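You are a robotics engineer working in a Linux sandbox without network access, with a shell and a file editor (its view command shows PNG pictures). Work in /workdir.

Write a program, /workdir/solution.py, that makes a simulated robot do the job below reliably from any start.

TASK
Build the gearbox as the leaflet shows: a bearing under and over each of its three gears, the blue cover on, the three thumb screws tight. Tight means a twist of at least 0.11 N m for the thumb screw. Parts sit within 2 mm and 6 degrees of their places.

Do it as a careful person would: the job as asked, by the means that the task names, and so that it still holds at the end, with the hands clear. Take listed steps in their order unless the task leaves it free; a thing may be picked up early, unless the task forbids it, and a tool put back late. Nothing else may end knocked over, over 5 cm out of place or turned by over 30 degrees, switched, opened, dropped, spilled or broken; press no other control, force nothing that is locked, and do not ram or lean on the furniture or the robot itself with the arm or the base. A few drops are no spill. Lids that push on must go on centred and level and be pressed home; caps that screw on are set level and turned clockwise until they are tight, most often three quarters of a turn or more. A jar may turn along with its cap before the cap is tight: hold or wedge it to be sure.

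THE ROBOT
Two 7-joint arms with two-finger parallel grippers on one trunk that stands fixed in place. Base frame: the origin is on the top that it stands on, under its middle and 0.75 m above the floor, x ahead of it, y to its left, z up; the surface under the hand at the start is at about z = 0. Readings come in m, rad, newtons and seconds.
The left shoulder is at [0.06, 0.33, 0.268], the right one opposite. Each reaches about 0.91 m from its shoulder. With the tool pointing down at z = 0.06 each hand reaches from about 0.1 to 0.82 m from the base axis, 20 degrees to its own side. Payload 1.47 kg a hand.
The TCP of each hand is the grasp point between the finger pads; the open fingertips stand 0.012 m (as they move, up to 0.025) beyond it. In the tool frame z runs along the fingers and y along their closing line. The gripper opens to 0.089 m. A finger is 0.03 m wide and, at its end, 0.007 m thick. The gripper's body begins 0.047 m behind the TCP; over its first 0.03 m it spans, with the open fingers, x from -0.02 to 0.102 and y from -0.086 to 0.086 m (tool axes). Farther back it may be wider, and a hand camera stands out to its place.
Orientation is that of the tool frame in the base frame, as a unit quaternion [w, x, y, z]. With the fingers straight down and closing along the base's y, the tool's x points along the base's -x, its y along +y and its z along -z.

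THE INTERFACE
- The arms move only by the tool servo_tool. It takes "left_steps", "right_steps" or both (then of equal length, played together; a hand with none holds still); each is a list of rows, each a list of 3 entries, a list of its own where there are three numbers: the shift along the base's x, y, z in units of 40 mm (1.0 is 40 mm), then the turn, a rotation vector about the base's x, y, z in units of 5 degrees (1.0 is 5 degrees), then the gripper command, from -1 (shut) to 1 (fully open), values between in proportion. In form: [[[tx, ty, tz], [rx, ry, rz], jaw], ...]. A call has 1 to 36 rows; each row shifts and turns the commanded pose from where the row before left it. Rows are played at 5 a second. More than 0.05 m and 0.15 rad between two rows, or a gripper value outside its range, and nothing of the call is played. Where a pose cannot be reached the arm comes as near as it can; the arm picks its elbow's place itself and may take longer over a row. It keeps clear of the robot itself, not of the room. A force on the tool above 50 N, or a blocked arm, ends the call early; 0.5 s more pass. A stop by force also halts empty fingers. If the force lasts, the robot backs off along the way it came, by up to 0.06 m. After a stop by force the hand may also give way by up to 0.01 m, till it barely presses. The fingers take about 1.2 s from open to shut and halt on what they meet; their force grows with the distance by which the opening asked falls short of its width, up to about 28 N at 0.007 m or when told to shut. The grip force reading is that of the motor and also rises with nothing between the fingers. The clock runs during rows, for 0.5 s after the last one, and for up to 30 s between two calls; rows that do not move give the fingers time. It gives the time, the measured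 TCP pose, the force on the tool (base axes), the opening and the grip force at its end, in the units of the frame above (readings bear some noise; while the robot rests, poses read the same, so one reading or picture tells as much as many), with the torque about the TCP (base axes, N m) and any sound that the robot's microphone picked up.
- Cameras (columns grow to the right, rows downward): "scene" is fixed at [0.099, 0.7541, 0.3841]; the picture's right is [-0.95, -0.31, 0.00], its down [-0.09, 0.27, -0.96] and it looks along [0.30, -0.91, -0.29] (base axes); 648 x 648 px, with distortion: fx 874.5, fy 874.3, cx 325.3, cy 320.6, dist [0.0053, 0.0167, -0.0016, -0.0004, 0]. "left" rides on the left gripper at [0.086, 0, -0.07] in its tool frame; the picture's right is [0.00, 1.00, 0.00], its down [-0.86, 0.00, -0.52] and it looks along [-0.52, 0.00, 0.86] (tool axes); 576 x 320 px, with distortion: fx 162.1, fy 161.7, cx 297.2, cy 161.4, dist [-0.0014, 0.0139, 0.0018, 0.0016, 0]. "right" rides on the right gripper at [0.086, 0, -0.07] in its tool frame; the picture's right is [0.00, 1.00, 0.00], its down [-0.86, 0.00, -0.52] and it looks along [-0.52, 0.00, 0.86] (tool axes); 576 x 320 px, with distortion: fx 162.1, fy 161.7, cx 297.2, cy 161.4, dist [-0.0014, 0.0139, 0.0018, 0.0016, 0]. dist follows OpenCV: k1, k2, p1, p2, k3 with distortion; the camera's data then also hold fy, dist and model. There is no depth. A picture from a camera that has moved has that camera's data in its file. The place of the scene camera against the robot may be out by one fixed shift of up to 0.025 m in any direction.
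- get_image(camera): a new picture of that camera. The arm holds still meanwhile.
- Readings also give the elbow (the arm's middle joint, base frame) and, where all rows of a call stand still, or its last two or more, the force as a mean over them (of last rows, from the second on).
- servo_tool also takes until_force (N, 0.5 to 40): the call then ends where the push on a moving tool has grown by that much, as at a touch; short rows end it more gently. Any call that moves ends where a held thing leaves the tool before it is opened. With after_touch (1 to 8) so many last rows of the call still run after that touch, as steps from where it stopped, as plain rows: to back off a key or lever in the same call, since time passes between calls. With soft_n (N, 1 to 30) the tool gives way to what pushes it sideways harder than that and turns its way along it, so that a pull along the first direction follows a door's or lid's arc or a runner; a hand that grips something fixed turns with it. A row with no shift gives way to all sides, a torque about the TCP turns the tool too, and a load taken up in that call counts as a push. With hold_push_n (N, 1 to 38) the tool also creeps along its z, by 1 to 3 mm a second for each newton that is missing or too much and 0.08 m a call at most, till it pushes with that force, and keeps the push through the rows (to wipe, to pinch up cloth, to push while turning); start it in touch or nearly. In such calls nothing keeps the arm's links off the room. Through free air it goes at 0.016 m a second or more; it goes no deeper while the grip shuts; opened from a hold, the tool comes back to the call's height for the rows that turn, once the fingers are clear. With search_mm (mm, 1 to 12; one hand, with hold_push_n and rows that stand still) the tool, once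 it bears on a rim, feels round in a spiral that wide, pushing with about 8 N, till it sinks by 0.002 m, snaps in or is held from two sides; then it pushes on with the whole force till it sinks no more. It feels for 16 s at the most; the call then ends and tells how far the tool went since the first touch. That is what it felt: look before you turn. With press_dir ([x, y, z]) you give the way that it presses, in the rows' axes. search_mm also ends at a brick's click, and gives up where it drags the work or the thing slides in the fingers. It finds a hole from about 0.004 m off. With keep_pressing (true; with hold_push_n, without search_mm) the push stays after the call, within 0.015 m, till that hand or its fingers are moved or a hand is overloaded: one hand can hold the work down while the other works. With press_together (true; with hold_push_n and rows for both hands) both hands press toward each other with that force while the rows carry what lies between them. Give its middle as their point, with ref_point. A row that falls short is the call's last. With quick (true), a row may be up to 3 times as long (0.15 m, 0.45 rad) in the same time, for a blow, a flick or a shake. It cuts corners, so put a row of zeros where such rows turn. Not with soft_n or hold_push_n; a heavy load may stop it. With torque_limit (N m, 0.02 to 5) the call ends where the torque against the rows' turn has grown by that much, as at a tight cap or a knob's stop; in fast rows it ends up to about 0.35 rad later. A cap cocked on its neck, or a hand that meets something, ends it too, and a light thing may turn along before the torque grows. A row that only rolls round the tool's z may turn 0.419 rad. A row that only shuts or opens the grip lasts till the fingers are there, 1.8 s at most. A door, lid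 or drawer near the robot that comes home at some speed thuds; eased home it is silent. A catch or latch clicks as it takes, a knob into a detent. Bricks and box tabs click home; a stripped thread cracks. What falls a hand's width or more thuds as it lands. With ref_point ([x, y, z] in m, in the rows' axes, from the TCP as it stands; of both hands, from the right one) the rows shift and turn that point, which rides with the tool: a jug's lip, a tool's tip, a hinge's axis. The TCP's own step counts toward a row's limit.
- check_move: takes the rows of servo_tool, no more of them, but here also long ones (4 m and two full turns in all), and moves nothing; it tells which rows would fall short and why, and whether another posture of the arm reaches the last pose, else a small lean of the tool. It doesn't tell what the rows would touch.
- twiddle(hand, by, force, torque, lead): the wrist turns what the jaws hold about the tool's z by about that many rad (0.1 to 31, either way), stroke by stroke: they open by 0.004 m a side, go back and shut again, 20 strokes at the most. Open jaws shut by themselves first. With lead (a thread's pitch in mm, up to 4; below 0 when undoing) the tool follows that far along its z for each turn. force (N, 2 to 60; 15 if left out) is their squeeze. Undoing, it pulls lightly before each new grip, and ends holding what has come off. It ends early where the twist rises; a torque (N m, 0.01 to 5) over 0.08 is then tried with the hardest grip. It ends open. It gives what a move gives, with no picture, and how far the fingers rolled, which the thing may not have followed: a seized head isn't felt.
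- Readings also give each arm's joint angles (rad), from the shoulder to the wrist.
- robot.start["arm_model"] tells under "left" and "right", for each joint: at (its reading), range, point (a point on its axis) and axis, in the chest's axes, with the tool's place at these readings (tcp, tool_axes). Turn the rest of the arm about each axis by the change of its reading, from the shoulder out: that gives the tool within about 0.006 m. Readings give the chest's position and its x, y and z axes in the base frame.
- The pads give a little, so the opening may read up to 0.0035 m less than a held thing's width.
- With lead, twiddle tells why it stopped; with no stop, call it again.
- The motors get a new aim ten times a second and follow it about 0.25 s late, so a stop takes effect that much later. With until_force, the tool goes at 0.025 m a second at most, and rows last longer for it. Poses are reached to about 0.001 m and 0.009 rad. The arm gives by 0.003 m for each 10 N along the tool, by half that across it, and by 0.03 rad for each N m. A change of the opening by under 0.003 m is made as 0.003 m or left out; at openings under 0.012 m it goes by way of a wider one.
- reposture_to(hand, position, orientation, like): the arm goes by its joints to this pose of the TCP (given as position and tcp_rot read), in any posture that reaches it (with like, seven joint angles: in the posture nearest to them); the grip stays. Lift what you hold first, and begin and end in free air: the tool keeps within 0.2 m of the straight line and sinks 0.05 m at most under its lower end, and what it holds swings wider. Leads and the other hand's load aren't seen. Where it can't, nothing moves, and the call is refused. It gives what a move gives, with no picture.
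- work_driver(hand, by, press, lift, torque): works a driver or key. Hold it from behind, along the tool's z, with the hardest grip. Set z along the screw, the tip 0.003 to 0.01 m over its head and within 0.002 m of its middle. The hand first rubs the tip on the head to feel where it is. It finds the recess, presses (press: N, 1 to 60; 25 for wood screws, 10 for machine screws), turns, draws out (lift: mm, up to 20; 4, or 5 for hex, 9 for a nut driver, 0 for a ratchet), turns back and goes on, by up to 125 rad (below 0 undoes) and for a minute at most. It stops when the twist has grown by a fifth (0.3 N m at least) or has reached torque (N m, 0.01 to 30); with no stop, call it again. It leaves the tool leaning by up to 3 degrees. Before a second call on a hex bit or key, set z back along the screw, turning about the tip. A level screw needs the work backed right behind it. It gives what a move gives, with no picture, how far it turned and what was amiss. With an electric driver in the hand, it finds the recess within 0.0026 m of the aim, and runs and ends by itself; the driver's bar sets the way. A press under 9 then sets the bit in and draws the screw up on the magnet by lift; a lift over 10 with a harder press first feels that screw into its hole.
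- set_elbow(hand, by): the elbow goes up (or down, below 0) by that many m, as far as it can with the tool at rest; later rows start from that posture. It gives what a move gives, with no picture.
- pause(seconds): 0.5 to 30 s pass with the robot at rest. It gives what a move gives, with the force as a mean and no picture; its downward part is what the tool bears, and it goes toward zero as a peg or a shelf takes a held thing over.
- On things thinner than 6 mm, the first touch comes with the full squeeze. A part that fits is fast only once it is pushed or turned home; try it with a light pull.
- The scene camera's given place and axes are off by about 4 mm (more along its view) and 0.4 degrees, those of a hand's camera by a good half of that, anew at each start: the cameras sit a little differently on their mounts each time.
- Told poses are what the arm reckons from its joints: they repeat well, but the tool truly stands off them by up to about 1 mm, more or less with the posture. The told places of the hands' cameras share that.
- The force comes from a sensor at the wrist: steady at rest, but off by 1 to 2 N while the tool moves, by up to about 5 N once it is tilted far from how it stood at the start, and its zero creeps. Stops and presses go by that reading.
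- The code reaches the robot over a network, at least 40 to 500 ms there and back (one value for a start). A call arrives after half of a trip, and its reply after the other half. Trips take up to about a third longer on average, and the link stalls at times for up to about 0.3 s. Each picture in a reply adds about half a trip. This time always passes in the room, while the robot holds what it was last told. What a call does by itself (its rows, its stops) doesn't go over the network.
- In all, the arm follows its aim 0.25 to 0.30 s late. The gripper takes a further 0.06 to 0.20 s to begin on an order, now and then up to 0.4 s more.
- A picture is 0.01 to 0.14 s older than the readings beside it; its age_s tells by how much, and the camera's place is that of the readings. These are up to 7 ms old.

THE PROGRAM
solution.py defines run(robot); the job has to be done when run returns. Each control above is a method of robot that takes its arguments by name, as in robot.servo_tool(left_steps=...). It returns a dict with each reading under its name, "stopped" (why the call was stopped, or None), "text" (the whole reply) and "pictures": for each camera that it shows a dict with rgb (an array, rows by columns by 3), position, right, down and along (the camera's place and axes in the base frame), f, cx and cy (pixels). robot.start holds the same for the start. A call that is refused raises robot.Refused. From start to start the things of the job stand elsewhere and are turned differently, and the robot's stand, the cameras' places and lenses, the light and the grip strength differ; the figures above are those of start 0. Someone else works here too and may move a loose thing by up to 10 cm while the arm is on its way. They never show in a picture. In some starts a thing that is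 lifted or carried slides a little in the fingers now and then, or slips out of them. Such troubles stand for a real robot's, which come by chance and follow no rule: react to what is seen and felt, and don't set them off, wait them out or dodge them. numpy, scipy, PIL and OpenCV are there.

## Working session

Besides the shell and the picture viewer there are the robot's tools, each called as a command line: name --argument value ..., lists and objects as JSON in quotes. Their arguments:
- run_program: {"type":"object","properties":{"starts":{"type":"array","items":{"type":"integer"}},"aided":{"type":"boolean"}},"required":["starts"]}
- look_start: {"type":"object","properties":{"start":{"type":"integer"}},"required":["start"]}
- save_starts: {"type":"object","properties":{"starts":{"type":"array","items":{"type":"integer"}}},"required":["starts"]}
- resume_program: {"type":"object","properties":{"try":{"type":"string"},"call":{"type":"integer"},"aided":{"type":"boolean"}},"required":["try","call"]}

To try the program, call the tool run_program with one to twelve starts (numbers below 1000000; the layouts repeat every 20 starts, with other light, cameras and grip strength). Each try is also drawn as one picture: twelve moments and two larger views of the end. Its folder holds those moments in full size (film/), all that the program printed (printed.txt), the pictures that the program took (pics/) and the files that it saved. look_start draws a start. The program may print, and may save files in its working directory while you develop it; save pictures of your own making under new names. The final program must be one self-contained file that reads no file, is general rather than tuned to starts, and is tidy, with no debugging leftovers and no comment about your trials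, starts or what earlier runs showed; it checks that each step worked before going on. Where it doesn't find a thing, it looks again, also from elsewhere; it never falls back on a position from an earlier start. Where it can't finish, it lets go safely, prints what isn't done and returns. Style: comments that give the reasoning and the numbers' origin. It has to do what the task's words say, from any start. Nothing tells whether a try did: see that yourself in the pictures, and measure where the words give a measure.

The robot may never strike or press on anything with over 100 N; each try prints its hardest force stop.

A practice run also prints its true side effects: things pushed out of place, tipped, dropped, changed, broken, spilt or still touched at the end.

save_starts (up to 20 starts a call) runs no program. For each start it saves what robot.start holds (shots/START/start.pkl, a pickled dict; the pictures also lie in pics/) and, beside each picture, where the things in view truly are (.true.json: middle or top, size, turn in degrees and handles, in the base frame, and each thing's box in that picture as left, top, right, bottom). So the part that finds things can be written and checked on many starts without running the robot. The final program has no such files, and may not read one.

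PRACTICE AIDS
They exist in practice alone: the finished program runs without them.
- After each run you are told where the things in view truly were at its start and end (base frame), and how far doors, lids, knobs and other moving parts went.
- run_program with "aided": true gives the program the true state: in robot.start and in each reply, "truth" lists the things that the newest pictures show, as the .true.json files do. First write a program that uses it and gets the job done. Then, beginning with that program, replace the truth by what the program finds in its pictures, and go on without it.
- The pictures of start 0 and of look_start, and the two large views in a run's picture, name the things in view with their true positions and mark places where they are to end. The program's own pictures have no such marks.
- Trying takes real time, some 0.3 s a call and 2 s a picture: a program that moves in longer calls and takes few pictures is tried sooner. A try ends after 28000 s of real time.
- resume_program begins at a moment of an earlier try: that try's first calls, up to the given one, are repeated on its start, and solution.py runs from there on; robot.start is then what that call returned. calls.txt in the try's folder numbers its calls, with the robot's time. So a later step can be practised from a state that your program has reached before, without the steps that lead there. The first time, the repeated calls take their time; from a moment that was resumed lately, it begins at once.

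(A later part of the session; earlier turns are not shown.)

```bash
cd /workdir && cat src/50_arm.py src/65_grips.py
```

```text
# -------------------------------------------------------------------------------- the arms

FULLY_OPEN = 88.7
TRAVEL_GAP = 10          # mm kept from everything on the way, beside and below
TALLEST_PART = 56        # less the gap, this still clears a top shaft that stands on the board
ALL_BUT_THIRD = np.arange(7) != 2


def upright_hand(yaw):
    """Fingers down, with the camera looking toward the bearing `yaw`."""
    return turn(Z, yaw) @ HAND_DOWN


def lean_and_yaw(R):
    """A hand's orientation as a lean from straight down (a rotation vector) and a yaw."""
    lean = swing(-Z, R[:, 2])
    return rotation_vector(lean), bearing_of(-lean.T @ R[:, 0])


def straight(start, goal, pace=35.0):
    """Poses along a line, no farther apart than a row of servo_tool may be."""
    step = goal.step_from(start)
    count = int(max(np.linalg.norm(step[:3]) / pace, np.linalg.norm(step[3:]) / 0.13)) + 1
    return [start.nudged(step * (i + 1) / count) for i in range(count)]


def aloft(pose):
    """The pose raised until the hand may sink by 50 mm, as in a change of posture, and touch nothing."""
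    return pose.moved(Z * max(0.0, 125 - pose(np.concatenate(hand_points(0)))[:, 2].min()))


BALL = np.concatenate([on_circle(np.arange(0, 360, 45)) * np.cos(a) - Z * np.sin(a) for a in (0, 0.5, 1, np.pi / 2)])


class Joints:
    """An arm's chain of joints in the base frame, to foresee where its links will be."""

    def __init__(self, start, side):
        model, chest = start["arm_model"][side], np.multiply(start["chest position"], 1000)
        self.at, self.range = np.array(model["at"]), np.array(model["range"])
        self.points, self.axes = np.multiply(model["point"], 1000) + chest, unit(np.array(model["axis"]))
        self.tool = Pose(np.multiply(model["tcp"], 1000) + chest,
                         Rotation.from_matrix(np.transpose(model["tool_axes"])).as_matrix())

    def posture(self, angles):
        """A point on each joint's axis, the axes, and the tool's pose."""
        link, points, axes = Pose(), [], []
        turns = Rotation.from_rotvec(self.axes * (angles - self.at)[:, None]).as_matrix()
        for point, axis, R in zip(self.points, self.axes, turns):
            points.append(link(point)), axes.append(link.R @ axis)
            link = link @ Pose(point - R @ point, R)
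        return np.array(points), np.array(axes), link @ self.tool

    def toward(self, angles, goal, steps=3, moving=1):
        """Like the robot, it reaches a nearby pose with the least motion of the (moving) joints."""
        for _ in range(steps):
            points, axes, tool = self.posture(angles)
            J = np.vstack([np.cross(axes, tool.p - points).T, axes.T]) * moving
            step = J.T @ np.linalg.solve(J @ J.T + 1e-6 * np.eye(6), goal.step_from(tool))
            angles = angles + step / max(1, 2 * abs(step).max())
        return angles

    def unwound(self, angles):
        """The posture that holds the tool in the same pose with the third joint at 0."""
        seed = np.r_[angles[0] + angles[2], 0, 0, angles[3], 0, angles[5:]]
        return self.toward(seed, self.posture(angles)[2], 20, ALL_BUT_THIRD)

    def underside(self, angles):
        """Points round the forearm and the wrist, which are about 130 mm thick, and round the
        elbow, which bulges out by as much to the side."""
        points, axes, _ = self.posture(angles)
        forearm = points[5] + np.outer((0, 70, 140, 210, 280), unit(axes[4] * (axes[4] @ (points[3] - points[5]))))
        centres = np.r_[forearm, points[3] + np.outer((-55, 55), axes[3]), points[6:]]
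        return (centres[:, None] + BALL * np.reshape((85, 75, 65, 65, 65, 80, 80, 60), (-1, 1, 1))).reshape(-1, 3)


class Arm:
    """One arm with its gripper and its camera.  Its poses are given in the board's frame."""

    def __init__(self, robot, side):
        self.robot, self.side, self.sign = robot, side, 1 if side == "left" else -1
        self.frame = Pose()        # the robot's base as seen from the board
        self.error = np.zeros(6)   # by how much the arm's own reckoning is out just here
        self.height_error = 0.0    # the part of that which a touch has shown
        self.asked = FULLY_OPEN    # the opening last asked for
        self.load = None           # the Thing in the fingers, with its pose in the tool frame
        self.grip = None           # the Grip that holds it
        self.gripped = 0.0         # the opening at which the fingers closed on it
        self.read(robot.start)
        self.mount = self.told.inverse() @ told_camera(robot.start["pictures"][side])
        self.joints = Joints(robot.start, side)
        self.foot = self.joints.points[0] * (1, 1, 0)
        self.columns = self.foot * np.array([(1, 1, 1), (1, -1, 1), (0, 0, 0)])  # both feet and the trunk

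    def read(self, reply):
        w, *xyz = reply[self.side + "_tcp_rot"]
        self.told = Pose(np.multiply(reply[self.side + "_position"], 1000),
                         Rotation.from_quat([*xyz, w]).as_matrix())
        self.opening = 1000 * reply[self.side + "_gripper_width"]
        self.angles = np.array(reply[self.side + "_joint angles"])
        self.twist = reply[self.side + "_torque"][2]  # against a clockwise turn, seen from above
        self.reply = reply
        return reply["stopped"]

    @property
    def pose(self):
        return (self.frame @ self.told).nudged(self.error)

    def snap(self):
        view = View(self.robot.get_image(camera=self.side)["pictures"][self.side], self.pose @ self.mount)
        for corners in finger_boxes(self.opening) + hand_boxes(self.opening)[:5]:
            view.hide(self.pose(box(*corners)))
        for (x, y, _), radius in zip(self.columns, (68, 68, 90)):  # bolts there look like parts
            view.hide(self.frame(np.r_[ring(x, y, radius, 0), ring(x, y, radius, 60)]))
        return view

    def pose_in(self, view):
        return view.pose @ self.mount.inverse()

    def look(self, rough=False):
        """Takes a picture, and corrects the hand's pose by the grid in it.  The height is left
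        alone: the arm reckons that to 0.3 mm, the camera only to 1 mm."""
        view = self.snap()
        if view.register(rough):
            self.error = self.pose_in(view).step_from(self.frame @ self.told)
            self.error[2] = self.height_error
        return view

    def rows(self, poses, opening):
        jaw = float(np.clip(2 * opening / FULLY_OPEN - 1, -1, 1))
        steps = [b.step_from(a).reshape(2, 3) @ self.frame.R for a, b in zip([self.pose] + poses, poses)]
        return [[(shift / 40).tolist(), (np.degrees(spin) / 5).tolist(), jaw] for shift, spin in steps]

    def play(self, poses, opening=None, **options):
        """Moves through the poses, one row each; gives the reason if the robot stopped early."""
        if opening is not None:
            self.asked = opening
        rows = self.rows(poses, self.asked)
        for i in range(0, len(rows), 36):
            stopped = self.read(self.robot.servo_tool(**{self.side + "_steps": rows[i:i + 36]}, **options))
            if self.load and self.asked == 0 and ("left the tool" in str(stopped) or self.opening < 2):
                lost, self.load = self.load, None
                raise Setback("the %s slipped out of the fingers" % lost.shape.name)
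            if stopped:
                return stopped
        return None

    def foresee(self, poses, relief, angles):
        """Whether the joints allow this way, with the elbow high and the links clear of things."""
        base = self.frame.inverse()
        for pose in poses:
            before, angles = angles, self.joints.toward(angles, base @ pose)
            spare = np.minimum(angles - self.joints.range[:, 0], self.joints.range[:, 1] - angles)
            if (np.any((spare < 0.06) & (abs(angles) > abs(before))) or abs(angles - before).max() > 0.45
                    or self.joints.posture(angles)[0][3, 2] < 370
                    or relief.headroom(self.frame(self.joints.underside(angles)), TRAVEL_GAP) < TRAVEL_GAP):
                return False
        return True

    def allowed(self, poses):
        """Asks the robot, which knows its own body; it takes 36 rows, so they are thinned out."""
        rows = self.rows(poses[::-1][::len(poses) // 36 + 1][::-1], self.asked)
        return "fall short" not in self.robot.check_move(**{self.side + "_steps": rows})["text"]

    def can_follow(self, poses, relief):
        return self.foresee(poses, relief, self.angles) and self.allowed(poses)

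    def suits(self, way, relief):
        """Whether the joints would allow a way, if the arm came down to its start unwound."""
        angles, base, high = self.joints.unwound(self.angles), self.frame.inverse(), aloft(way[0])
        for pose in self.sweep(self.pose, high):
            angles = self.joints.toward(angles, base @ pose, moving=ALL_BUT_THIRD)
        return self.foresee(straight(high, way[0]) + way[1:], relief, angles)

    def unwind(self):
        """With the upper arm near upright the first and third joints drift apart as the arm swings,
        until the elbow stands out to the side or a joint meets its limit.  This takes that back."""
        if abs(self.angles[2]) > 0.3 and aloft(self.pose).p[2] < self.pose.p[2] + 10:
            *xyz, w = Rotation.from_matrix(self.told.R).as_quat().tolist()
            try:
                self.read(self.robot.reposture_to(hand=self.side, position=(self.told.p / 1000).tolist(),
                                                  orientation=[w, *xyz], like=self.joints.unwound(self.angles).tolist()))
            except self.robot.Refused:
                self.read(self.robot.set_elbow(hand=self.side, by=0.2))

    def fly(self, goal, relief, opening):
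        """Brings the empty hand high over a pose, and unwinds the arm every few rows on the way."""
        if aloft(self.pose).p[2] > self.pose.p[2] + 3:
            self.play(straight(self.pose, aloft(self.pose), 25.0))
        self.unwind()
        way = self.route(self.pose, aloft(goal), relief, FULLY_OPEN, None)
        for piece in (way[i:i + 12] for i in range(0, len(way), 12)):
            if not self.allowed(piece) or self.play(piece, opening) or np.linalg.norm(piece[-1].p - self.pose.p) > 12:
                return False
            self.unwind()
        return True

    def go_aloft(self, goal, relief, opening=None):
        """The same, but close to the robot the hand has no room to turn: it may do that over the board."""
        detour = Pose(R=self.pose.R), Pose(R=goal.R), goal
        return self.fly(goal, relief, opening) or all(self.fly(pose, relief, opening) for pose in detour)

    def stage(self, way, relief, opening):
        """Goes high over the start of a way; gives whether the arm can follow it from there."""
        return (self.go_aloft(way[0], relief, opening)
                and self.can_follow(straight(self.pose, way[0]) + way[1:], relief))

    def reach(self, goal, relief, opening):
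        """Brings the empty hand to a pose if the arm can follow; gives whether it got there."""
        near = abs(self.angles[2]) < 0.6 and abs(wrap(self.azimuth(goal.p) - self.azimuth(self.pose.p))) < 30
        way = self.route(self.pose, goal, relief, max(opening, self.opening), None)
        possible = (near and self.can_follow(way, relief)
                    or self.suits([goal], relief) and self.stage([goal], relief, opening))
        return possible and self.travel(goal, relief, opening)

    def set_opening(self, opening):
        self.play([self.pose] * 3, opening)

    def shift(self, by, pace=12.0):
        return self.play(straight(self.pose, self.pose.moved(by), pace))

    def settle(self, goal, within=0.3):
        """Friction in the joints leaves each move about 0.5 mm out; small steps take that up."""
        for _ in range(4):
            miss = goal.step_from(self.pose)
            if np.linalg.norm(miss[:2]) < within and abs(miss[2]) < 2 * within \
                    and np.degrees(np.linalg.norm(miss[3:])) < 1.2 * within:
                break
            self.play(straight(self.pose, goal, 8.0) + [goal])

    def polar(self, pose):
        """Reach, azimuth, height, lean and wrist turn; the wrist cannot pass through 0 or 360."""
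        out = pose.p - self.frame(self.foot)
        azimuth = bearing_of(out)
        lean, yaw = lean_and_yaw(pose.R)
        here = np.allclose(pose.p, self.pose.p)
        middle = 180 + here * self.sign * np.degrees(self.angles[6])
        return np.r_[np.linalg.norm(out[:2]), azimuth, pose.p[2], lean, middle + wrap(yaw - azimuth - middle)]

    def sweep(self, start, goal):
        """Poses from start to goal as the arm swings round its foot, never in toward it."""
        a, b = self.polar(start), self.polar(goal)
        span = abs(b - a)
        travel = np.linalg.norm([span[0], np.radians(span[1]) * max(a[0], b[0]), span[2]])
        spin = np.hypot(abs((b - a)[[1, 6]].sum()), np.degrees(np.linalg.norm(span[3:6])))
        count = int(max(travel / 35, spin / 7.3)) + 1
        return [Pose(self.frame(self.foot) * (1, 1, 0) + on_circle(c[1]) * c[0] + Z * c[2],
                     Rotation.from_rotvec(c[3:6]).as_matrix() @ upright_hand(c[1] + c[6]))
                for c in np.linspace(a, b, count + 1)]

    def route(self, start, goal, relief, opening, load):
        """Up, across and down, as low as the things on the way allow: a part that slips out
        of the fingers then does not fall far."""
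        across = self.sweep(start, goal)
        points = np.concatenate([*hand_points(round(opening)), *([load.pose(load.shape.skin)] if load else [])])
        fine = [p for a, b in zip(across, across[1:]) for p in straight(a, b, 15.0)]
        room = min(relief.headroom(p(points), TRAVEL_GAP) for p in [start] + fine)
        if np.linalg.norm((goal.p - start.p)[:2]) > 60:  # something may have been put in the way
            room = min(room, min(p(points)[:, 2].min() for p in (start, goal)) - TALLEST_PART)
        lift = Z * np.clip(TRAVEL_GAP - room, 0, 200)
        across = [p.moved(lift) for p in across]
        if lift[2] < 1:
            return straight(start, across[1], 45.0) + across[2:] + [goal]
        # The arm trails its rows by 0.3 s; a repeated pose lets it catch up at the corners.
        return (straight(start, across[0], 20.0) + across + [across[-1]]
                + straight(across[-1], goal, 15.0) + [goal])

    def travel(self, goal, relief, opening=None):
        """Goes to a pose in free air; gives whether it got there."""
        widest = self.opening if opening is None else max(self.opening, opening)
        stopped = self.play(self.route(self.pose, goal, relief, widest, self.load), opening)
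        miss = goal.step_from(self.pose)
        return not stopped and np.linalg.norm(miss[:3]) < 5 and np.linalg.norm(miss[3:]) < 0.05

    def feel_down(self, depth, force=3.0, pace=1.0):
        """Sinks by `pace` mm a row, slowly enough to stop gently; gives whether it touched."""
        return bool(self.play(straight(self.pose, self.pose.moved(-Z * depth), pace), until_force=force))

    def press_down(self, force, along=np.zeros(3), **options):
        way = [self.pose] + straight(self.pose, self.pose.moved(along), 3.0)
        self.play(way, press_dir=(-Z @ self.frame.R).tolist(), hold_push_n=force, **options)

    def azimuth(self, point):
        return bearing_of(point - self.frame(self.foot))

    def station(self, x, y, z, yaw):
        """A pose with the fingers down, given in the base frame for the left arm, mirrored for the right."""
        return self.frame @ Pose((x, y * self.sign, z), upright_hand(yaw * self.sign))

    def parking(self):
        """A pose beside the board: on the left high above the bin, on the right short of the wall."""
        return self.station(330, 470 if self.sign > 0 else min(470, 440 + self.frame.p[1]), 330, -90)

# ---------------------------------------------------------------------------------- grips

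class Grip:
    """A way to hold a part: across `width`, with the point `at` of the part lying `aside` from the
    pads' middle and `depth` above their ends, and the hand pitched and spun against the part.
    An endwise grip closes along the part's axis."""

    def __init__(self, width, at, depth, aside=0.0, pitch=0.0, spin=0.0, endwise=False):
        self.width, self.at, self.endwise, self.cost = width, np.array(at, float), endwise, 3.0 * endwise
        R = turn(Y, pitch) @ HAND_DOWN @ turn(Z, -spin) @ turn(X, 90 * endwise)
        self.held = Pose((aside, 0, fingertip(width) - depth), R) @ Pose(-self.at)

    def tool(self, pose, spin=0.0):
        """The hand's pose on a part at `pose`; at spin 0 it closes along the part's y."""
        return pose @ Pose(R=turn(Z, spin)) @ self.held.inverse()

    def opening(self, gap):
        return max(self.width + 2 * gap, 14.0)  # below 12 mm the gripper opens wide first


# The stretches by which each part can be taken: width between the pads, from, to.  The pads
# close on a gear's pitch circle.
BANDS = {SMALL_BEARING: [(19, 0, 7)], LARGE_BEARING: [(24, 0, 7)], IDLER_GEAR: [(27, 0, 10)],
         IDLER_SHAFT: [(9.6, 14, 24), (9.6, 7, 17)], DIFF_GEAR: [(14.6, 17, 33), (49, 7, 17)],
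         TOP_SHAFT: [(9.6, 17, 29), (6.4, 29, 44), (19, 7, 17)], SCREW: [(16, 26, 36), (4, 4, 16)]}


@functools.lru_cache(None)
def any_grips(shape):
    """Grips at all pitches, out to the pads' corners, that get a firm hold of a stretch.  They
    come in families of one stretch and pitch, the firmest of each first."""
    if shape is COVER:
        return [[Grip(14, (0, 1.2, 32), 11.5, spin=spin)] for spin in (90, -90)]
    families = []
    for (width, low, high), pitch in itertools.product(BANDS[shape], range(-165, 181, 15)):
        family = []
        for aside, depth in itertools.product((-12, -10, -7, 0, 7, 10, 12), (1, 2.5, 4, 5.5, 8)):
            grip = Grip(width, Z * (low + high) / 2, depth, aside, pitch)
            line = grip.held(Z * np.arange(low, high, 0.25)[:, None])
            bearing = 0.25 * np.sum((abs(line[:, 0]) < 14.2) & (line[:, 2] < fingertip(width) - 0.8))
            fingers = grip.held.inverse()(hand_points(round(width + 4))[0])
            if bearing > (3.4 if pitch % 180 == 0 else 4.5) and not shape.contains(fingers, 0.8).any():
                grip.cost = 3.5 - 0.3 * min(bearing, 10) - 0.05 * depth
                family.append(grip)
        families.append(sorted(family, key=lambda grip: grip.cost))
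    # Where there is no room beside a part that lies or stands on edge, there may be at its ends.
    for spin in (0, 180):
        families.append([Grip(shape.length, shape.middle, depth, aside, spin=spin, endwise=True)
                         for depth in (5, 2.5, 0)[:2 + shape.reversible] for aside in (0, -10, 10)])
    return families


def level_spin(pose):
    """The spin at which the fingers close along a level line."""
    return bearing_of(pose.R[2, :2]) if angle_between(pose.axis, Z) % 180 > 1 else -bearing_of(pose.R[:, 0])


def approach(tool):
    """Downward, as far as that keeps the pads in their planes."""
    return unit(-Z + tool.R[:, 1] * tool.R[2, 1])


def hand_room(tool, opening, relief):
    """How well a hand fits among the things about it: 0 (not), 1 (just) or 2 (with ease)."""
    fingers, rest = (tool(points) for points in hand_points(round(opening)))
    if abs(tool.R[2, 1]) > 0.1:  # it does not come straight down
        fingers, rest = (p - approach(tool) * np.reshape((0, 10, 20), (-1, 1, 1)) for p in (fingers, rest))
    if relief.headroom(fingers, 1).min() < 0.9 or relief.headroom(rest, 5).min() < 4:
        return 0
    return 1 + (relief.headroom(fingers, 4).min() > 0.9 and relief.headroom(rest, 12).min() > 10)


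OUT_OF_REACH = 50
HAND_HULL = np.concatenate([box(*b, spacing=45) for b in finger_boxes(40) + hand_boxes(40)[4:7]])


def strain(arm, tool):
    """How far a pose is from those that suit the arm: 0 if it is easy, about 8 at its limits."""
    tool = arm.frame.inverse() @ tool
    wrist = tool(-Z * 247) * (1, 1, 0)  # the wrist's bend lies 247 mm behind the TCP
    reach, from_other, _ = np.linalg.norm(wrist - arm.columns, axis=1)
    twist = abs(wrap(lean_and_yaw(tool.R)[1] - bearing_of(wrist - arm.foot) - 180))
    # Depending on how they are turned, the robot holds the wrist up to 175 mm off the other arm's
    # foot, and the hand up to 80 mm off either foot and 95 mm off the trunk.
    hand = np.linalg.norm(tool(HAND_HULL)[:, None] * (1, 1, 0) - arm.columns, axis=2) - (80, 80, 95)
    room = np.array([from_other - 175, hand.min()])
    return ((max(0, 280 - reach) / 30) ** 2 + (max(0, reach - 560) / 52) ** 2 + (max(0, twist - 110) / 22) ** 2
            + np.sum((np.maximum(20 - room, 0) / 9) ** 2) + OUT_OF_REACH * (room.min() < -28 or not 170 < reach < 710))
```

```bash
cd /workdir && cat src/60_finding.py src/70_bench.py
```

```text
# ---------------------------------------------------------------------- finding the parts

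def without(views, blocks):
    """Copies of the views in which the given convex blocks are blanked out."""
    copies = [copy.copy(view) for view in views]
    for view in copies:
        view.free = view.free.copy()
        for block in blocks:
            view.hide(block, 1)
    return copies


def behind(views, things):
    """Copies of the views that leave out whatever the known things hide."""
    copies, relief = without(views, []), Relief(things)
    for view in copies:
        view.relief = relief
    return copies


def among(views, things):
    """Copies of the views in which to look for something that may lie on or against known things."""
    copies = behind(views, things)
    for view in copies:
        view.discount(things + FIXTURES + [Thing(BOARD, Pose())])
    return copies


def nearest_views(views, point, count):
    showing = [view for view in views if view.sees(point + 10 * np.r_[np.eye(3), -np.eye(3)]).mean() > 0.4]
    return sorted(showing, key=lambda view: np.linalg.norm(view.pose.p - point))[:count]


def table_cells(height):
    """The bench top between the robot and the leaflet in 2 mm cells, `height` above it."""
    cells = np.stack(np.broadcast_arrays(np.arange(-300.0, 158, 2)[:, None], np.arange(-470.0, 420, 2), 0), -1)
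    cells[..., 2] = ground(cells) + height
    return cells


def consensus(views, maps, cells):
    """For each cell the lower median of the maps' values, over the near views that show it."""
    values = []
    for view, image in zip(views, maps):
        uv = view.project(cells)
        shown = (sample(view.free, uv) > 0.99) & (np.linalg.norm(cells - view.pose.p, axis=-1) < 340)
        values.append(np.where(shown, sample(image, uv), np.float32(np.inf)))
    values = np.sort(values, 0)
    count = np.isfinite(values).sum(0)
    return np.where(count > 1, np.take_along_axis(values, np.maximum(count - 1, 0)[None] // 2, 0)[0], 0)


def corners(view):
    """High where edges run in several directions, as on a part; low on grain and on long edges."""
    gx, gy = (g * (view.free * view.novel)[..., None] for g in view.slopes)
    xx, yy, xy = (cv2.GaussianBlur(np.mean(m, 2), (0, 0), 3.5) for m in (gx * gx, gy * gy, gx * gy))
    return np.sqrt(np.maximum((xx + yy) / 2 - np.hypot((xx - yy) / 2, xy), 0))


def spots(views, near, count):
    """Places at which something stands out in most pictures, the clearest first."""
    maps, found = [corners(view) for view in views], []
    for height in (7, 23):  # most parts lie low, but of a polished shaft only the top shows
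        cells = table_cells(height)
        strength = cv2.GaussianBlur(consensus(views, maps, cells).astype(np.float32), (0, 0), 1.5)
        peaks = (strength == ndimage.maximum_filter(strength, 11)) & (strength > 0.012)
        if near is not None:
            peaks &= np.linalg.norm(cells[..., :2] - near[:2], axis=-1) < 170
        found += zip(strength[peaks], cells[peaks])
    places = []
    for _, place in sorted(found, key=lambda f: -f[0]):
        if all(np.linalg.norm((place - other)[:2]) > 8 for other in places):
            places.append(place)
    return places[:count]


def leanings(tilts):
    """Rotations that tip the z axis by each of the tilts, toward bearings about 15 degrees apart."""
    return np.array([turn(on_circle(heading), tilt) for tilt in tilts
                     for heading in np.linspace(0, 360, max(1, round(24 * np.sin(np.radians(tilt)))), endpoint=False)])


def search(shape, spot, turns, views, relief, span, keep, step=2.0):
    """Rests the shape in each turn at each place near the spot; gives the best few."""
    if len(turns) > 64:  # in portions, to spare memory
        return best_of([thing for half in np.array_split(turns, 2)
                        for thing in search(shape, spot, half, views, relief, span, keep, step)], keep)
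    ticks = np.arange(-span, span + 0.1, step)
    places = np.array([(spot[0] + x, spot[1] + y, 0) for x in ticks for y in ticks if np.hypot(x, y) <= span + 1])
    skin = (shape.skin[::len(shape.skin) // 80 + 1] - shape.middle) @ turns.transpose(0, 2, 1)
    middles = places - Z * relief.headroom(places[:, None] + skin[:, None], 0)[..., None]
    centred = middles[:, len(places) // 2]
    total, count = 0, 30
    for view in views:
        # So near the spot, moving the shape only shifts its outline in the picture.
        _, uv, along, seen = view.outline(shape, centred - turns @ shape.middle, turns)
        shown = np.argsort(~seen, 1, kind="stable")[:, :seen.sum(1).max()]
        uv, along = (np.take_along_axis(as_complex(m), shown, 1) for m in (uv, unit(along) * seen[..., None]))
        shifts = as_complex(view.project(middles) - view.project(centred)[:, None])
        edges = sample(as_pairs(view.edges * view.free * (0.4 + 0.6 * view.novel)), as_pairs(uv[:, None] + shifts[:, :, None]))
        total = total - (as_complex(edges) @ np.conj(along * along)[..., None])[..., 0].real
        count = count + seen.sum(1, keepdims=True)
    score = total / count
    best = score.argmax(1)
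    return [Thing(shape, Pose(middles[i, best[i]] - turns[i] @ shape.middle, turns[i]), score[i, best[i]])
            for i in np.argsort(-score.max(1))[:keep]]


def propped(skin, relief):
    """Whether there is anything but level ground for a part to lie on or lean against."""
    lowest = skin[skin[:, 2].argmin()]
    return relief.headroom(skin * (1, 1, 0) + Z * max(ground(lowest) + 1.5, lowest[2] - 2.5), 3) < 0


def refine(shape, pose, views, relief):
    """Fits the pose freely.  If the part may then rest on something level, its height and tilt are
    known exactly, and the rest is fitted again with that.  A pose that nothing holds up is doubted,
    and one that runs through something solid even more."""
    pose = fit(shape, pose, views, 1.5, 4)
    free = Thing(shape, pose, likeness(shape, pose, views) * (1.0 if propped(pose(shape.skin), relief) else 0.7))
    tilt, guesses = angle_between(pose.axis, Z), [free]
    for rest in (rest for rest in shape.rests if abs(rest - tilt) < 25):
        flat = Pose(free.middle, turn(unit(np.cross(Z, pose.axis)), rest - tilt) @ pose.R) @ Pose(-shape.middle)
        skin = flat(shape.skin)
        for sunk in {round(ground(free.middle) - skin[:, 2].min(), 2), round(-relief.headroom(skin, 0), 2)}:
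            if abs(sunk) < 6:
                resting = fit(shape, flat.moved(Z * sunk), views, (1.5, 1.5, 0), (0, 0, 4))
                guesses.append(Thing(shape, resting, likeness(shape, resting, views)))
    for guess in guesses:
        guess.score *= 0.5 if relief.clash(guess) > 0.12 else 1
    return max(guesses, key=lambda thing: thing.score * (0.88 if thing is free else 1))


def best_of(things, count):
    return sorted(things, key=lambda thing: -thing.score)[:count]


NUDGES = np.array([turn(X, a) @ turn(Y, b) for a in (-6, 0, 6) for b in (-6, 0, 6)])


def rough_places(shape, spot, turns, views, relief, span):
    """A coarse search, and a fine one round each of its best results."""
    poses = [search(shape, rough.middle, rough.pose.R @ NUDGES, views, relief, 4, 1, 1.0)[0].pose
             for rough in search(shape, spot, turns, views, relief, span, 4)]
    return best_of([Thing(shape, pose, likeness(shape, pose, views)) for pose in poses], 4)


def locate(shape, spot, turns, views, relief, span):
    return best_of([refine(shape, rough.pose, views, relief)
                    for rough in rough_places(shape, spot, turns, views, relief, span)], 1)[0]


def find_cover(views, relief):
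    """The cover is the one large blue thing; its long axis leaves two ways round to try."""
    cells = table_cells(COVER_TOP)
    tones = (np.log(view.rgb.astype(np.float32) + 25).transpose(2, 0, 1) for view in views)
    blue = [np.float32(np.minimum(b - r - 0.2, b - g) > 0.12) for r, g, b in tones]
    labels, count = ndimage.label(consensus(views, blue, cells) > 0.5)
    sizes = np.bincount(labels.ravel(), minlength=2)[1:]
    if sizes.max() < 500:  # a third of its top
        return None
    patch = cells[labels == 1 + sizes.argmax()]
    spot = patch.mean(0)
    heading = bearing_of(np.linalg.svd(patch[:, :2] - spot[:2], full_matrices=False)[2][0])
    spins = turn(Z, heading + np.add.outer((-90, 90), (-8, -4, 0, 4, 8)).ravel())
    near = nearest_views(views, spot, 6)
    turns = (leanings((0, 10, 20, 30))[:, None] @ spins).reshape(-1, 3, 3)
    return locate(COVER, spot, turns, near, relief, 10)


ANY_TURN = leanings((0, 20, 40, 70, 90, 110, 140, 160, 180))
RECOGNISED = 0.42     # parts score 0.5 to 0.8, and the best chance likenesses about 0.35
CLEAR_BEARING = 0.6   # a bare post or gear scores up to 0.55 as a bearing, one with a bearing on it over 0.65


def recognise(views, wanted, known, mistaken, near):
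    """Finds the wanted shapes (a list, with repeats) among what is not known already, nor known
    to be a mistake; with `near`, only round that place."""
    wanted, found = list(wanted), []

    def take(thing):
        if thing and thing.shape in wanted and thing.score > RECOGNISED and all(
                np.linalg.norm(thing.middle - other.middle) > 9 for other in known + mistaken + found):
            wanted.remove(thing.shape)
            found.append(thing)

    for shape, posts in ((SMALL_BEARING, SMALL_POSTS), (LARGE_BEARING, LARGE_POSTS)):
        guesses = []
        for post in posts if shape in wanted else ():
            close = nearest_views(views, np.array([*post, POST_TOP]), 5)
            pose = fit(shape, Pose((*post, POST_TOP)), close, (0.5, 0.5, 0), 0)
            guesses.append(Thing(shape, pose, agreement(shape, pose, close)))
        for guess in best_of(guesses, None):
            take(guess.score > CLEAR_BEARING and guess)
    if COVER in wanted:
        take(find_cover(views, Relief(known + found)))
    # Clear cases first: once they are blanked out, the faint ones have less to compete with.
    # Most parts lie in the open, but one that fell may lie on or against something.
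    for least, in_the_open in ((0.6, True), (0.5, True), (0.55, False), (RECOGNISED, True), (RECOGNISED, False)):
        shapes = [shape for shape in dict.fromkeys(wanted) if shape is not COVER]
        if not shapes:
            break
        clear = without(among(views, known + found), blocks_of(FIXTURES + known + found) if in_the_open else [])
        relief, places = Relief(known + found), spots(clear, near, 16 if in_the_open else 28)
        if least == RECOGNISED and not in_the_open:  # what lies on a known thing may not stand out from it
            places += spots(views, near, 30)
        places = [(spot, nearest_views(clear, spot, 6)) for spot in places]
        guesses = []
        for shape in shapes:
            span = 8 + shape.radius // 3 + shape.length // 8
            rough = [rough_places(shape, spot, ANY_TURN, close, relief, span)[0]
                     for spot, close in places if len(close) > 1]
            guesses += [refine(shape, guess.pose, nearest_views(clear, guess.middle, 6), relief)
                        for guess in best_of(rough, 2 + 2 * wanted.count(shape))]
        earlier = len(found)
        for guess in best_of(guesses, None):
            # What a better guess has explained no longer counts for this one.
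            close = without(nearest_views(clear, guess.middle, 6), blocks_of(found[earlier:]))
            if guess.score > least and np.mean([v.sees(guess.pose(guess.shape.skin)) for v in close] or 0) > 0.35:
                take(guess)
    return found

# ------------------------------------------------------------------------------ the bench

NARROW = 14.0  # an opening at which the fingers hide little of the picture
# Stations from which each camera, 200 mm up, sees a strip 200 by 400 mm: a far lane on the arm's
# own side, and a lane near the robot on the other side, where this arm need not fold up.
SURVEY = ([(380, y, 130, 90) for y in (420, 335, 250, 165, 80, -5)]
          + [(190, y, 130, 90) for y in (40, -40, -120, -200, -280)])
KIT = ([SMALL_BEARING] * 4 + [LARGE_BEARING] * 2 + [SCREW] * 3
       + [IDLER_SHAFT, DIFF_GEAR, TOP_SHAFT, IDLER_GEAR, COVER])


class Bench:
    """The two arms, and what they have seen of the things before them."""

    def __init__(self, robot):
        self.robot = robot
        self.arms = [Arm(robot, "right"), Arm(robot, "left")]
        self.busy = None
        self.housing = Thing(LOWER_HALF, Pose())
        self.loose = []      # the Things that lie about
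        self.done = []       # the Steps whose parts are in their places
        self.lost_at = None  # where a part was last missed
        self.upset = False   # whether there has been a mishap since the built parts were last checked
        self.spent = []      # free places that have been used, not to try the same one over and over
        self.unfound = 0     # how many parts even the widest search has not turned up

    @property
    def built(self):
        return [Thing(step.shape, self.housing.pose @ step.place) for step in self.done]

    def things(self, but=None):
        return [thing for thing in [self.housing] + self.built + self.loose if thing is not but]

    def relief(self, but=None):
        return Relief(self.things(but))

    def use(self, arm):
        """Only one hand is over the board at a time."""
        if self.busy not in (None, arm):
            self.park(self.busy)
        self.busy = arm
        return arm

    def park(self, arm):
        if not any(arm.go_aloft(arm.parking(), self.relief()) for _ in range(3)):
            raise Stuck("the %s arm does not get out of the way" % arm.side)

    def find_board(self):
        """Finds the green rectangle from high above; its far side is the one toward the leaflet."""
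        arm, other = self.arms
        other.play(other.sweep(other.pose, other.parking())[1:], NARROW)
        self.busy = arm
        plane = np.stack(np.broadcast_arrays(np.arange(0, 800, 2.0)[:, None], np.arange(-600, 600, 2.0), MAT), -1)
        green = np.zeros(plane.shape[:2], np.uint8)
        for station in ((370, 0, 300, 180), (300, 120, 320, 180), (440, -120, 320, 180), (400, 0, 400, 120)):
            goal = arm.station(*station)
            arm.play(arm.sweep(arm.pose, goal)[1:] + [goal], NARROW)
            view = arm.snap()
            green |= sample(greenish(view.rgb) * view.free, view.project(plane)) > 0.5
            labels, count = ndimage.label(cv2.morphologyEx(green, cv2.MORPH_OPEN, np.ones((7, 7))))
            if count:
                largest = labels == 1 + np.argmax(np.bincount(labels.ravel())[1:])
                corners = cv2.boxPoints(cv2.minAreaRect(plane[largest][:, :2].astype(np.float32)))
                short, long = sorted((corners[1] - corners[0], corners[2] - corners[1]), key=np.linalg.norm)
                if np.all(abs(np.linalg.norm([short, long], axis=1) - 2 * BOARD_HALF) < 16):
                    board = Pose((*corners.mean(0), 0), turn(Z, bearing_of(short * np.sign(short[0]))))
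                    arm.frame = other.frame = board.inverse()
                    return
        raise Stuck("the parts board was not found")

    def calibrate_camera(self, arm):
        """Finds where the camera sits on the hand by turning the wrist; gives the pictures."""
        for height in (100.0, 120.0, 85.0):
            above, errors, axes, views = np.array([*DIFF_SEAT, height]), [], [], []
            for wrist in (45, 135, 225, 315)[::-arm.sign]:
                arm.error = np.zeros(6)
                arm.reach(Pose(above, upright_hand(arm.azimuth(above) + wrist)), self.relief(), 19.0)
                view = arm.look(rough=True)
                if view.registered:
                    errors.append(arm.pose_in(view).step_from(arm.frame @ arm.told))
                    axes.append(np.kron(np.eye(2), arm.pose.R))
                    views.append(view)
            arm.error = np.zeros(6)
            if len(views) > 2:
                # What turns along with the wrist is the mount's error; the rest is that of the board's place.
                J = np.vstack([np.hstack([np.eye(6), a[:, [0, 1, 3, 4]]]) for a in axes])
                solution = np.linalg.lstsq(J, np.concatenate(errors), rcond=None)[0]
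                trace("calibration", solution, abs(J @ solution - np.concatenate(errors)).max())
                if abs(J @ solution - np.concatenate(errors)).max() < 2:  # no picture is a grid square out
                    common, offset = np.split(solution, [6])
                    arm.mount = Pose().nudged(np.insert(offset, [2, 4], (-common[2], 0))) @ arm.mount
                    arm.frame = (arm.frame @ arm.told).nudged(common * (1, 1, 0, 0, 0, 1)) @ arm.told.inverse()
                    return views
        raise Stuck("the %s camera does not make out the mat's grid" % arm.side)

    def calibrate(self, arm):
        """Calibrates the camera, finds the lower half, and then the fingers' true height by
        touching the rim of its large pocket."""
        views = self.calibrate_camera(self.use(arm))
        self.housing.pose = fit(LOWER_HALF, self.housing.pose, views, (1.5, 1.5, 0), (0, 0, 1.5))
        if agreement(LOWER_HALF, self.housing.pose, views) < RECOGNISED:
            raise Stuck("the lower half is not between its pegs")
        touching = self.housing.pose((*DIFF_SEAT, POCKET_RIM + fingertip(19.0)))
        arm.travel(Pose(touching + Z * 7, upright_hand(90 * arm.sign)), self.relief())
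        arm.look()
        arm.settle(Pose(touching + Z * 5, upright_hand(90 * arm.sign)), 0.7)
        if not arm.feel_down(10):
            raise Stuck("the %s hand did not feel the lower half" % arm.side)
        arm.press_down(3)
        arm.error[2] = arm.height_error = touching[2] - arm.pose.p[2]
        arm.mount = arm.mount.moved(Z * arm.height_error)
        trace("touch", arm.side, arm.height_error, arm.reply[arm.side + "_force"])
        arm.shift(Z * 60, 20.0)

    def missing(self):
        wanted = list(KIT)
        for thing in self.built + self.loose:
            wanted.remove(thing.shape)
        return wanted

    def pictures(self, arm, tools, opening):
        relief = self.relief()
        return [arm.look() for tool in tools if self.use(arm).reach(tool, relief, opening)]

    def survey_views(self, arm, offset=(0, 0, 0, 0)):
        return self.pictures(arm, [arm.station(*np.add(station, offset)) for station in SURVEY], NARROW)

    def prepare(self):
        self.find_board()
        views = []
        for arm in self.arms:
            self.calibrate(arm)
            views += self.survey_views(arm)
        self.take_stock(views)

    def viewpoints(self, arm, point, count, height, spread, opening, relief):
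        """The cost of seeing a point from several sides, and the hand's poses for that.  The point
        is best seen between the open fingers; if need be the hand keeps farther off or higher up."""
        options, chosen, now = [], [], arm.polar(arm.pose)[6]
        for wrist, (ahead, aside, rise, cost) in itertools.product(range(30, 331, 15), (
                (15, 0, 0, 0), (2, 0, 25, 1.5), (-15, 0, 60, 4), (75, 0, 0, 3), (45, 70, 0, 4), (45, -70, 0, 4))):
            yaw = arm.azimuth(point) + wrist
            tool = Pose(point * (1, 1, 0) + turn(Z, yaw) @ (ahead, aside, height + rise), upright_hand(yaw))
            effort = strain(arm, tool)
            if effort < 16 and relief.headroom(tool(np.concatenate(hand_points(round(opening)))), TRAVEL_GAP) > 5:
                options.append((effort + cost + abs(wrist - now) / 100, wrist, tool))
        while options and len(chosen) < count:
            chosen.append(min(options, key=lambda o: o[0]))
            options = [o for o in options if abs(o[1] - chosen[-1][1]) >= spread and o[0] < chosen[0][0] + 12]
        chosen.sort(key=lambda o: o[1])
        if chosen and abs(chosen[0][1] - now) > abs(chosen[-1][1] - now):
            chosen.reverse()
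        cost = (sum(o[0] for o in chosen) + 15 * (count - len(chosen))) / count + 1.5 * (arm is not self.busy)
        return cost, arm, [o[2] for o in chosen]

    def close_views(self, point, count, height=95.0, spread=70.0, opening=70.0):
        relief, views = self.relief(), []
        offers = [self.viewpoints(arm, point, count, height, spread, opening, relief) for arm in self.arms]
        for _, arm, tools in sorted(offers, key=lambda o: o[0]):
            if len(views) < 2:
                views += self.pictures(arm, tools, opening)
        return views

    def review(self, views, but=None):
        """Forgets loose things that these pictures ought to show and do not: they have been moved."""
        for thing in [thing for thing in self.loose if thing is not but]:
            close = [view for view in views if np.linalg.norm(view.pose.p - thing.middle) < 270
                     and view.sees(thing.pose(thing.shape.skin)).mean() > 0.8]
            if len(close) > 1 and agreement(thing.shape, thing.pose, close) < 0.45 * thing.score:
                seen = fit(thing.shape, thing.pose, close, (1, 1, 0), 0)
                trace("review", thing.shape.name, thing.middle, thing.score, agreement(thing.shape, thing.pose, close), agreement(thing.shape, seen, close), len(close))
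                if agreement(thing.shape, seen, close) < 0.45 * thing.score:
                    self.loose.remove(thing)
                    self.lost_at = thing.middle

    def take_stock(self, views, near=None):
        """Adds the missing parts that the pictures show; faint ones, if a closer look bears them out."""
        mistaken = []
        for _ in range(3):
            wanted = self.missing()
            found = recognise(views, wanted, self.things(), mistaken, near)
            trace("stock", near, len(wanted), [v.call for v in views][::max(len(views) - 1, 1)], *[x for t in found if not on_post(t) for x in ("\n     ", t.shape.name, t.middle, t.pose.axis, t.score)])
            self.loose += found
            wrong = [thing for thing in found if thing.score < 0.53 and not self.examine(thing)]
            mistaken += wrong
            if not wrong:
                return

    def look_for(self, shape):
        """Searches round the place where something was lost, and then all over the bench, for
        this shape and for whatever else is missing, since that may lie in the hands' way."""
        def content():
            self.unfound = min(self.unfound, len(self.missing()))
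            return len(self.missing()) == self.unfound and any(thing.shape is shape for thing in self.loose)

        for offset in (None, (0, 0, 0, 0), (35, 40, -15, 25), (-25, -30, 40, -25)):
            if content():
                return
            if offset:
                views = [view for arm in sorted(self.arms, key=lambda arm: arm is not self.busy)
                         for view in self.survey_views(arm, offset)]
            elif self.lost_at is not None:
                views = self.close_views(self.lost_at, 6, 125.0, 45.0, NARROW)
            else:
                continue
            self.review(views)
            self.take_stock(views, None if offset else self.lost_at)
        self.unfound = len(self.missing())
        if not content():
            raise Stuck("no %s is to be found" % shape.name)

    def examine(self, thing):
        """Measures a loose thing from close by, or forgets it; gives whether it is there."""
        views = self.close_views(thing.middle, 3, max(80.0, thing.middle[2] + 55))
        self.review(views, thing)
        seen = Thing(thing.shape, thing.pose, 0.0)
        if on_post(thing):
            seen.pose = fit(thing.shape, thing.pose, views, (0.7, 0.7, 0), 0)
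            seen.score = agreement(thing.shape, seen.pose, views)
        views, relief = among(views, self.things(thing)), self.relief(thing)
        if seen.score < CLEAR_BEARING:
            seen = refine(thing.shape, thing.pose, views, relief)
        # Where it was clearly seen before, that speaks for it too; another pose has to do better.
        unmoved = np.linalg.norm(seen.middle - thing.middle) < 2.5
        there = seen.score > (np.clip(2 * RECOGNISED - thing.score, 0.3, RECOGNISED) if unmoved else RECOGNISED)
        if seen.score < 0.6 and thing.shape is not COVER and views:
            other = locate(thing.shape, thing.middle, ANY_TURN, views, relief, 14)
            if other.score > max(RECOGNISED, seen.score + 0.05 * there):
                seen, there = other, True
        trace("examined", thing.shape.name, seen.middle, seen.pose.axis, seen.score, there, "moved", np.linalg.norm(seen.middle - thing.middle), [v.call for v in views])
        if there:
            thing.pose, thing.score = seen.pose, seen.score
        else:
            self.loose.remove(thing)
        return there

    def find(self, shape):
        """A loose part of this shape, freshly measured.  One that has fallen comes first."""
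        examined = []
        for _ in range(8):
            self.look_for(shape)
            thing = min((thing for thing in self.loose if thing.shape is shape),
                        key=lambda thing: np.linalg.norm(thing.middle) + 500 * on_post(thing))
            if thing in examined:
                return thing
            if self.examine(thing):
                examined.append(thing)
            else:
                self.lost_at = thing.middle
        raise Stuck("the %s is never where it was seen" % shape.name)


def on_post(thing):
    return thing.shape in (SMALL_BEARING, LARGE_BEARING) and any(
        np.linalg.norm(thing.pose.p - (*post, POST_TOP)) < 2 for post in SMALL_POSTS + LARGE_POSTS)
```

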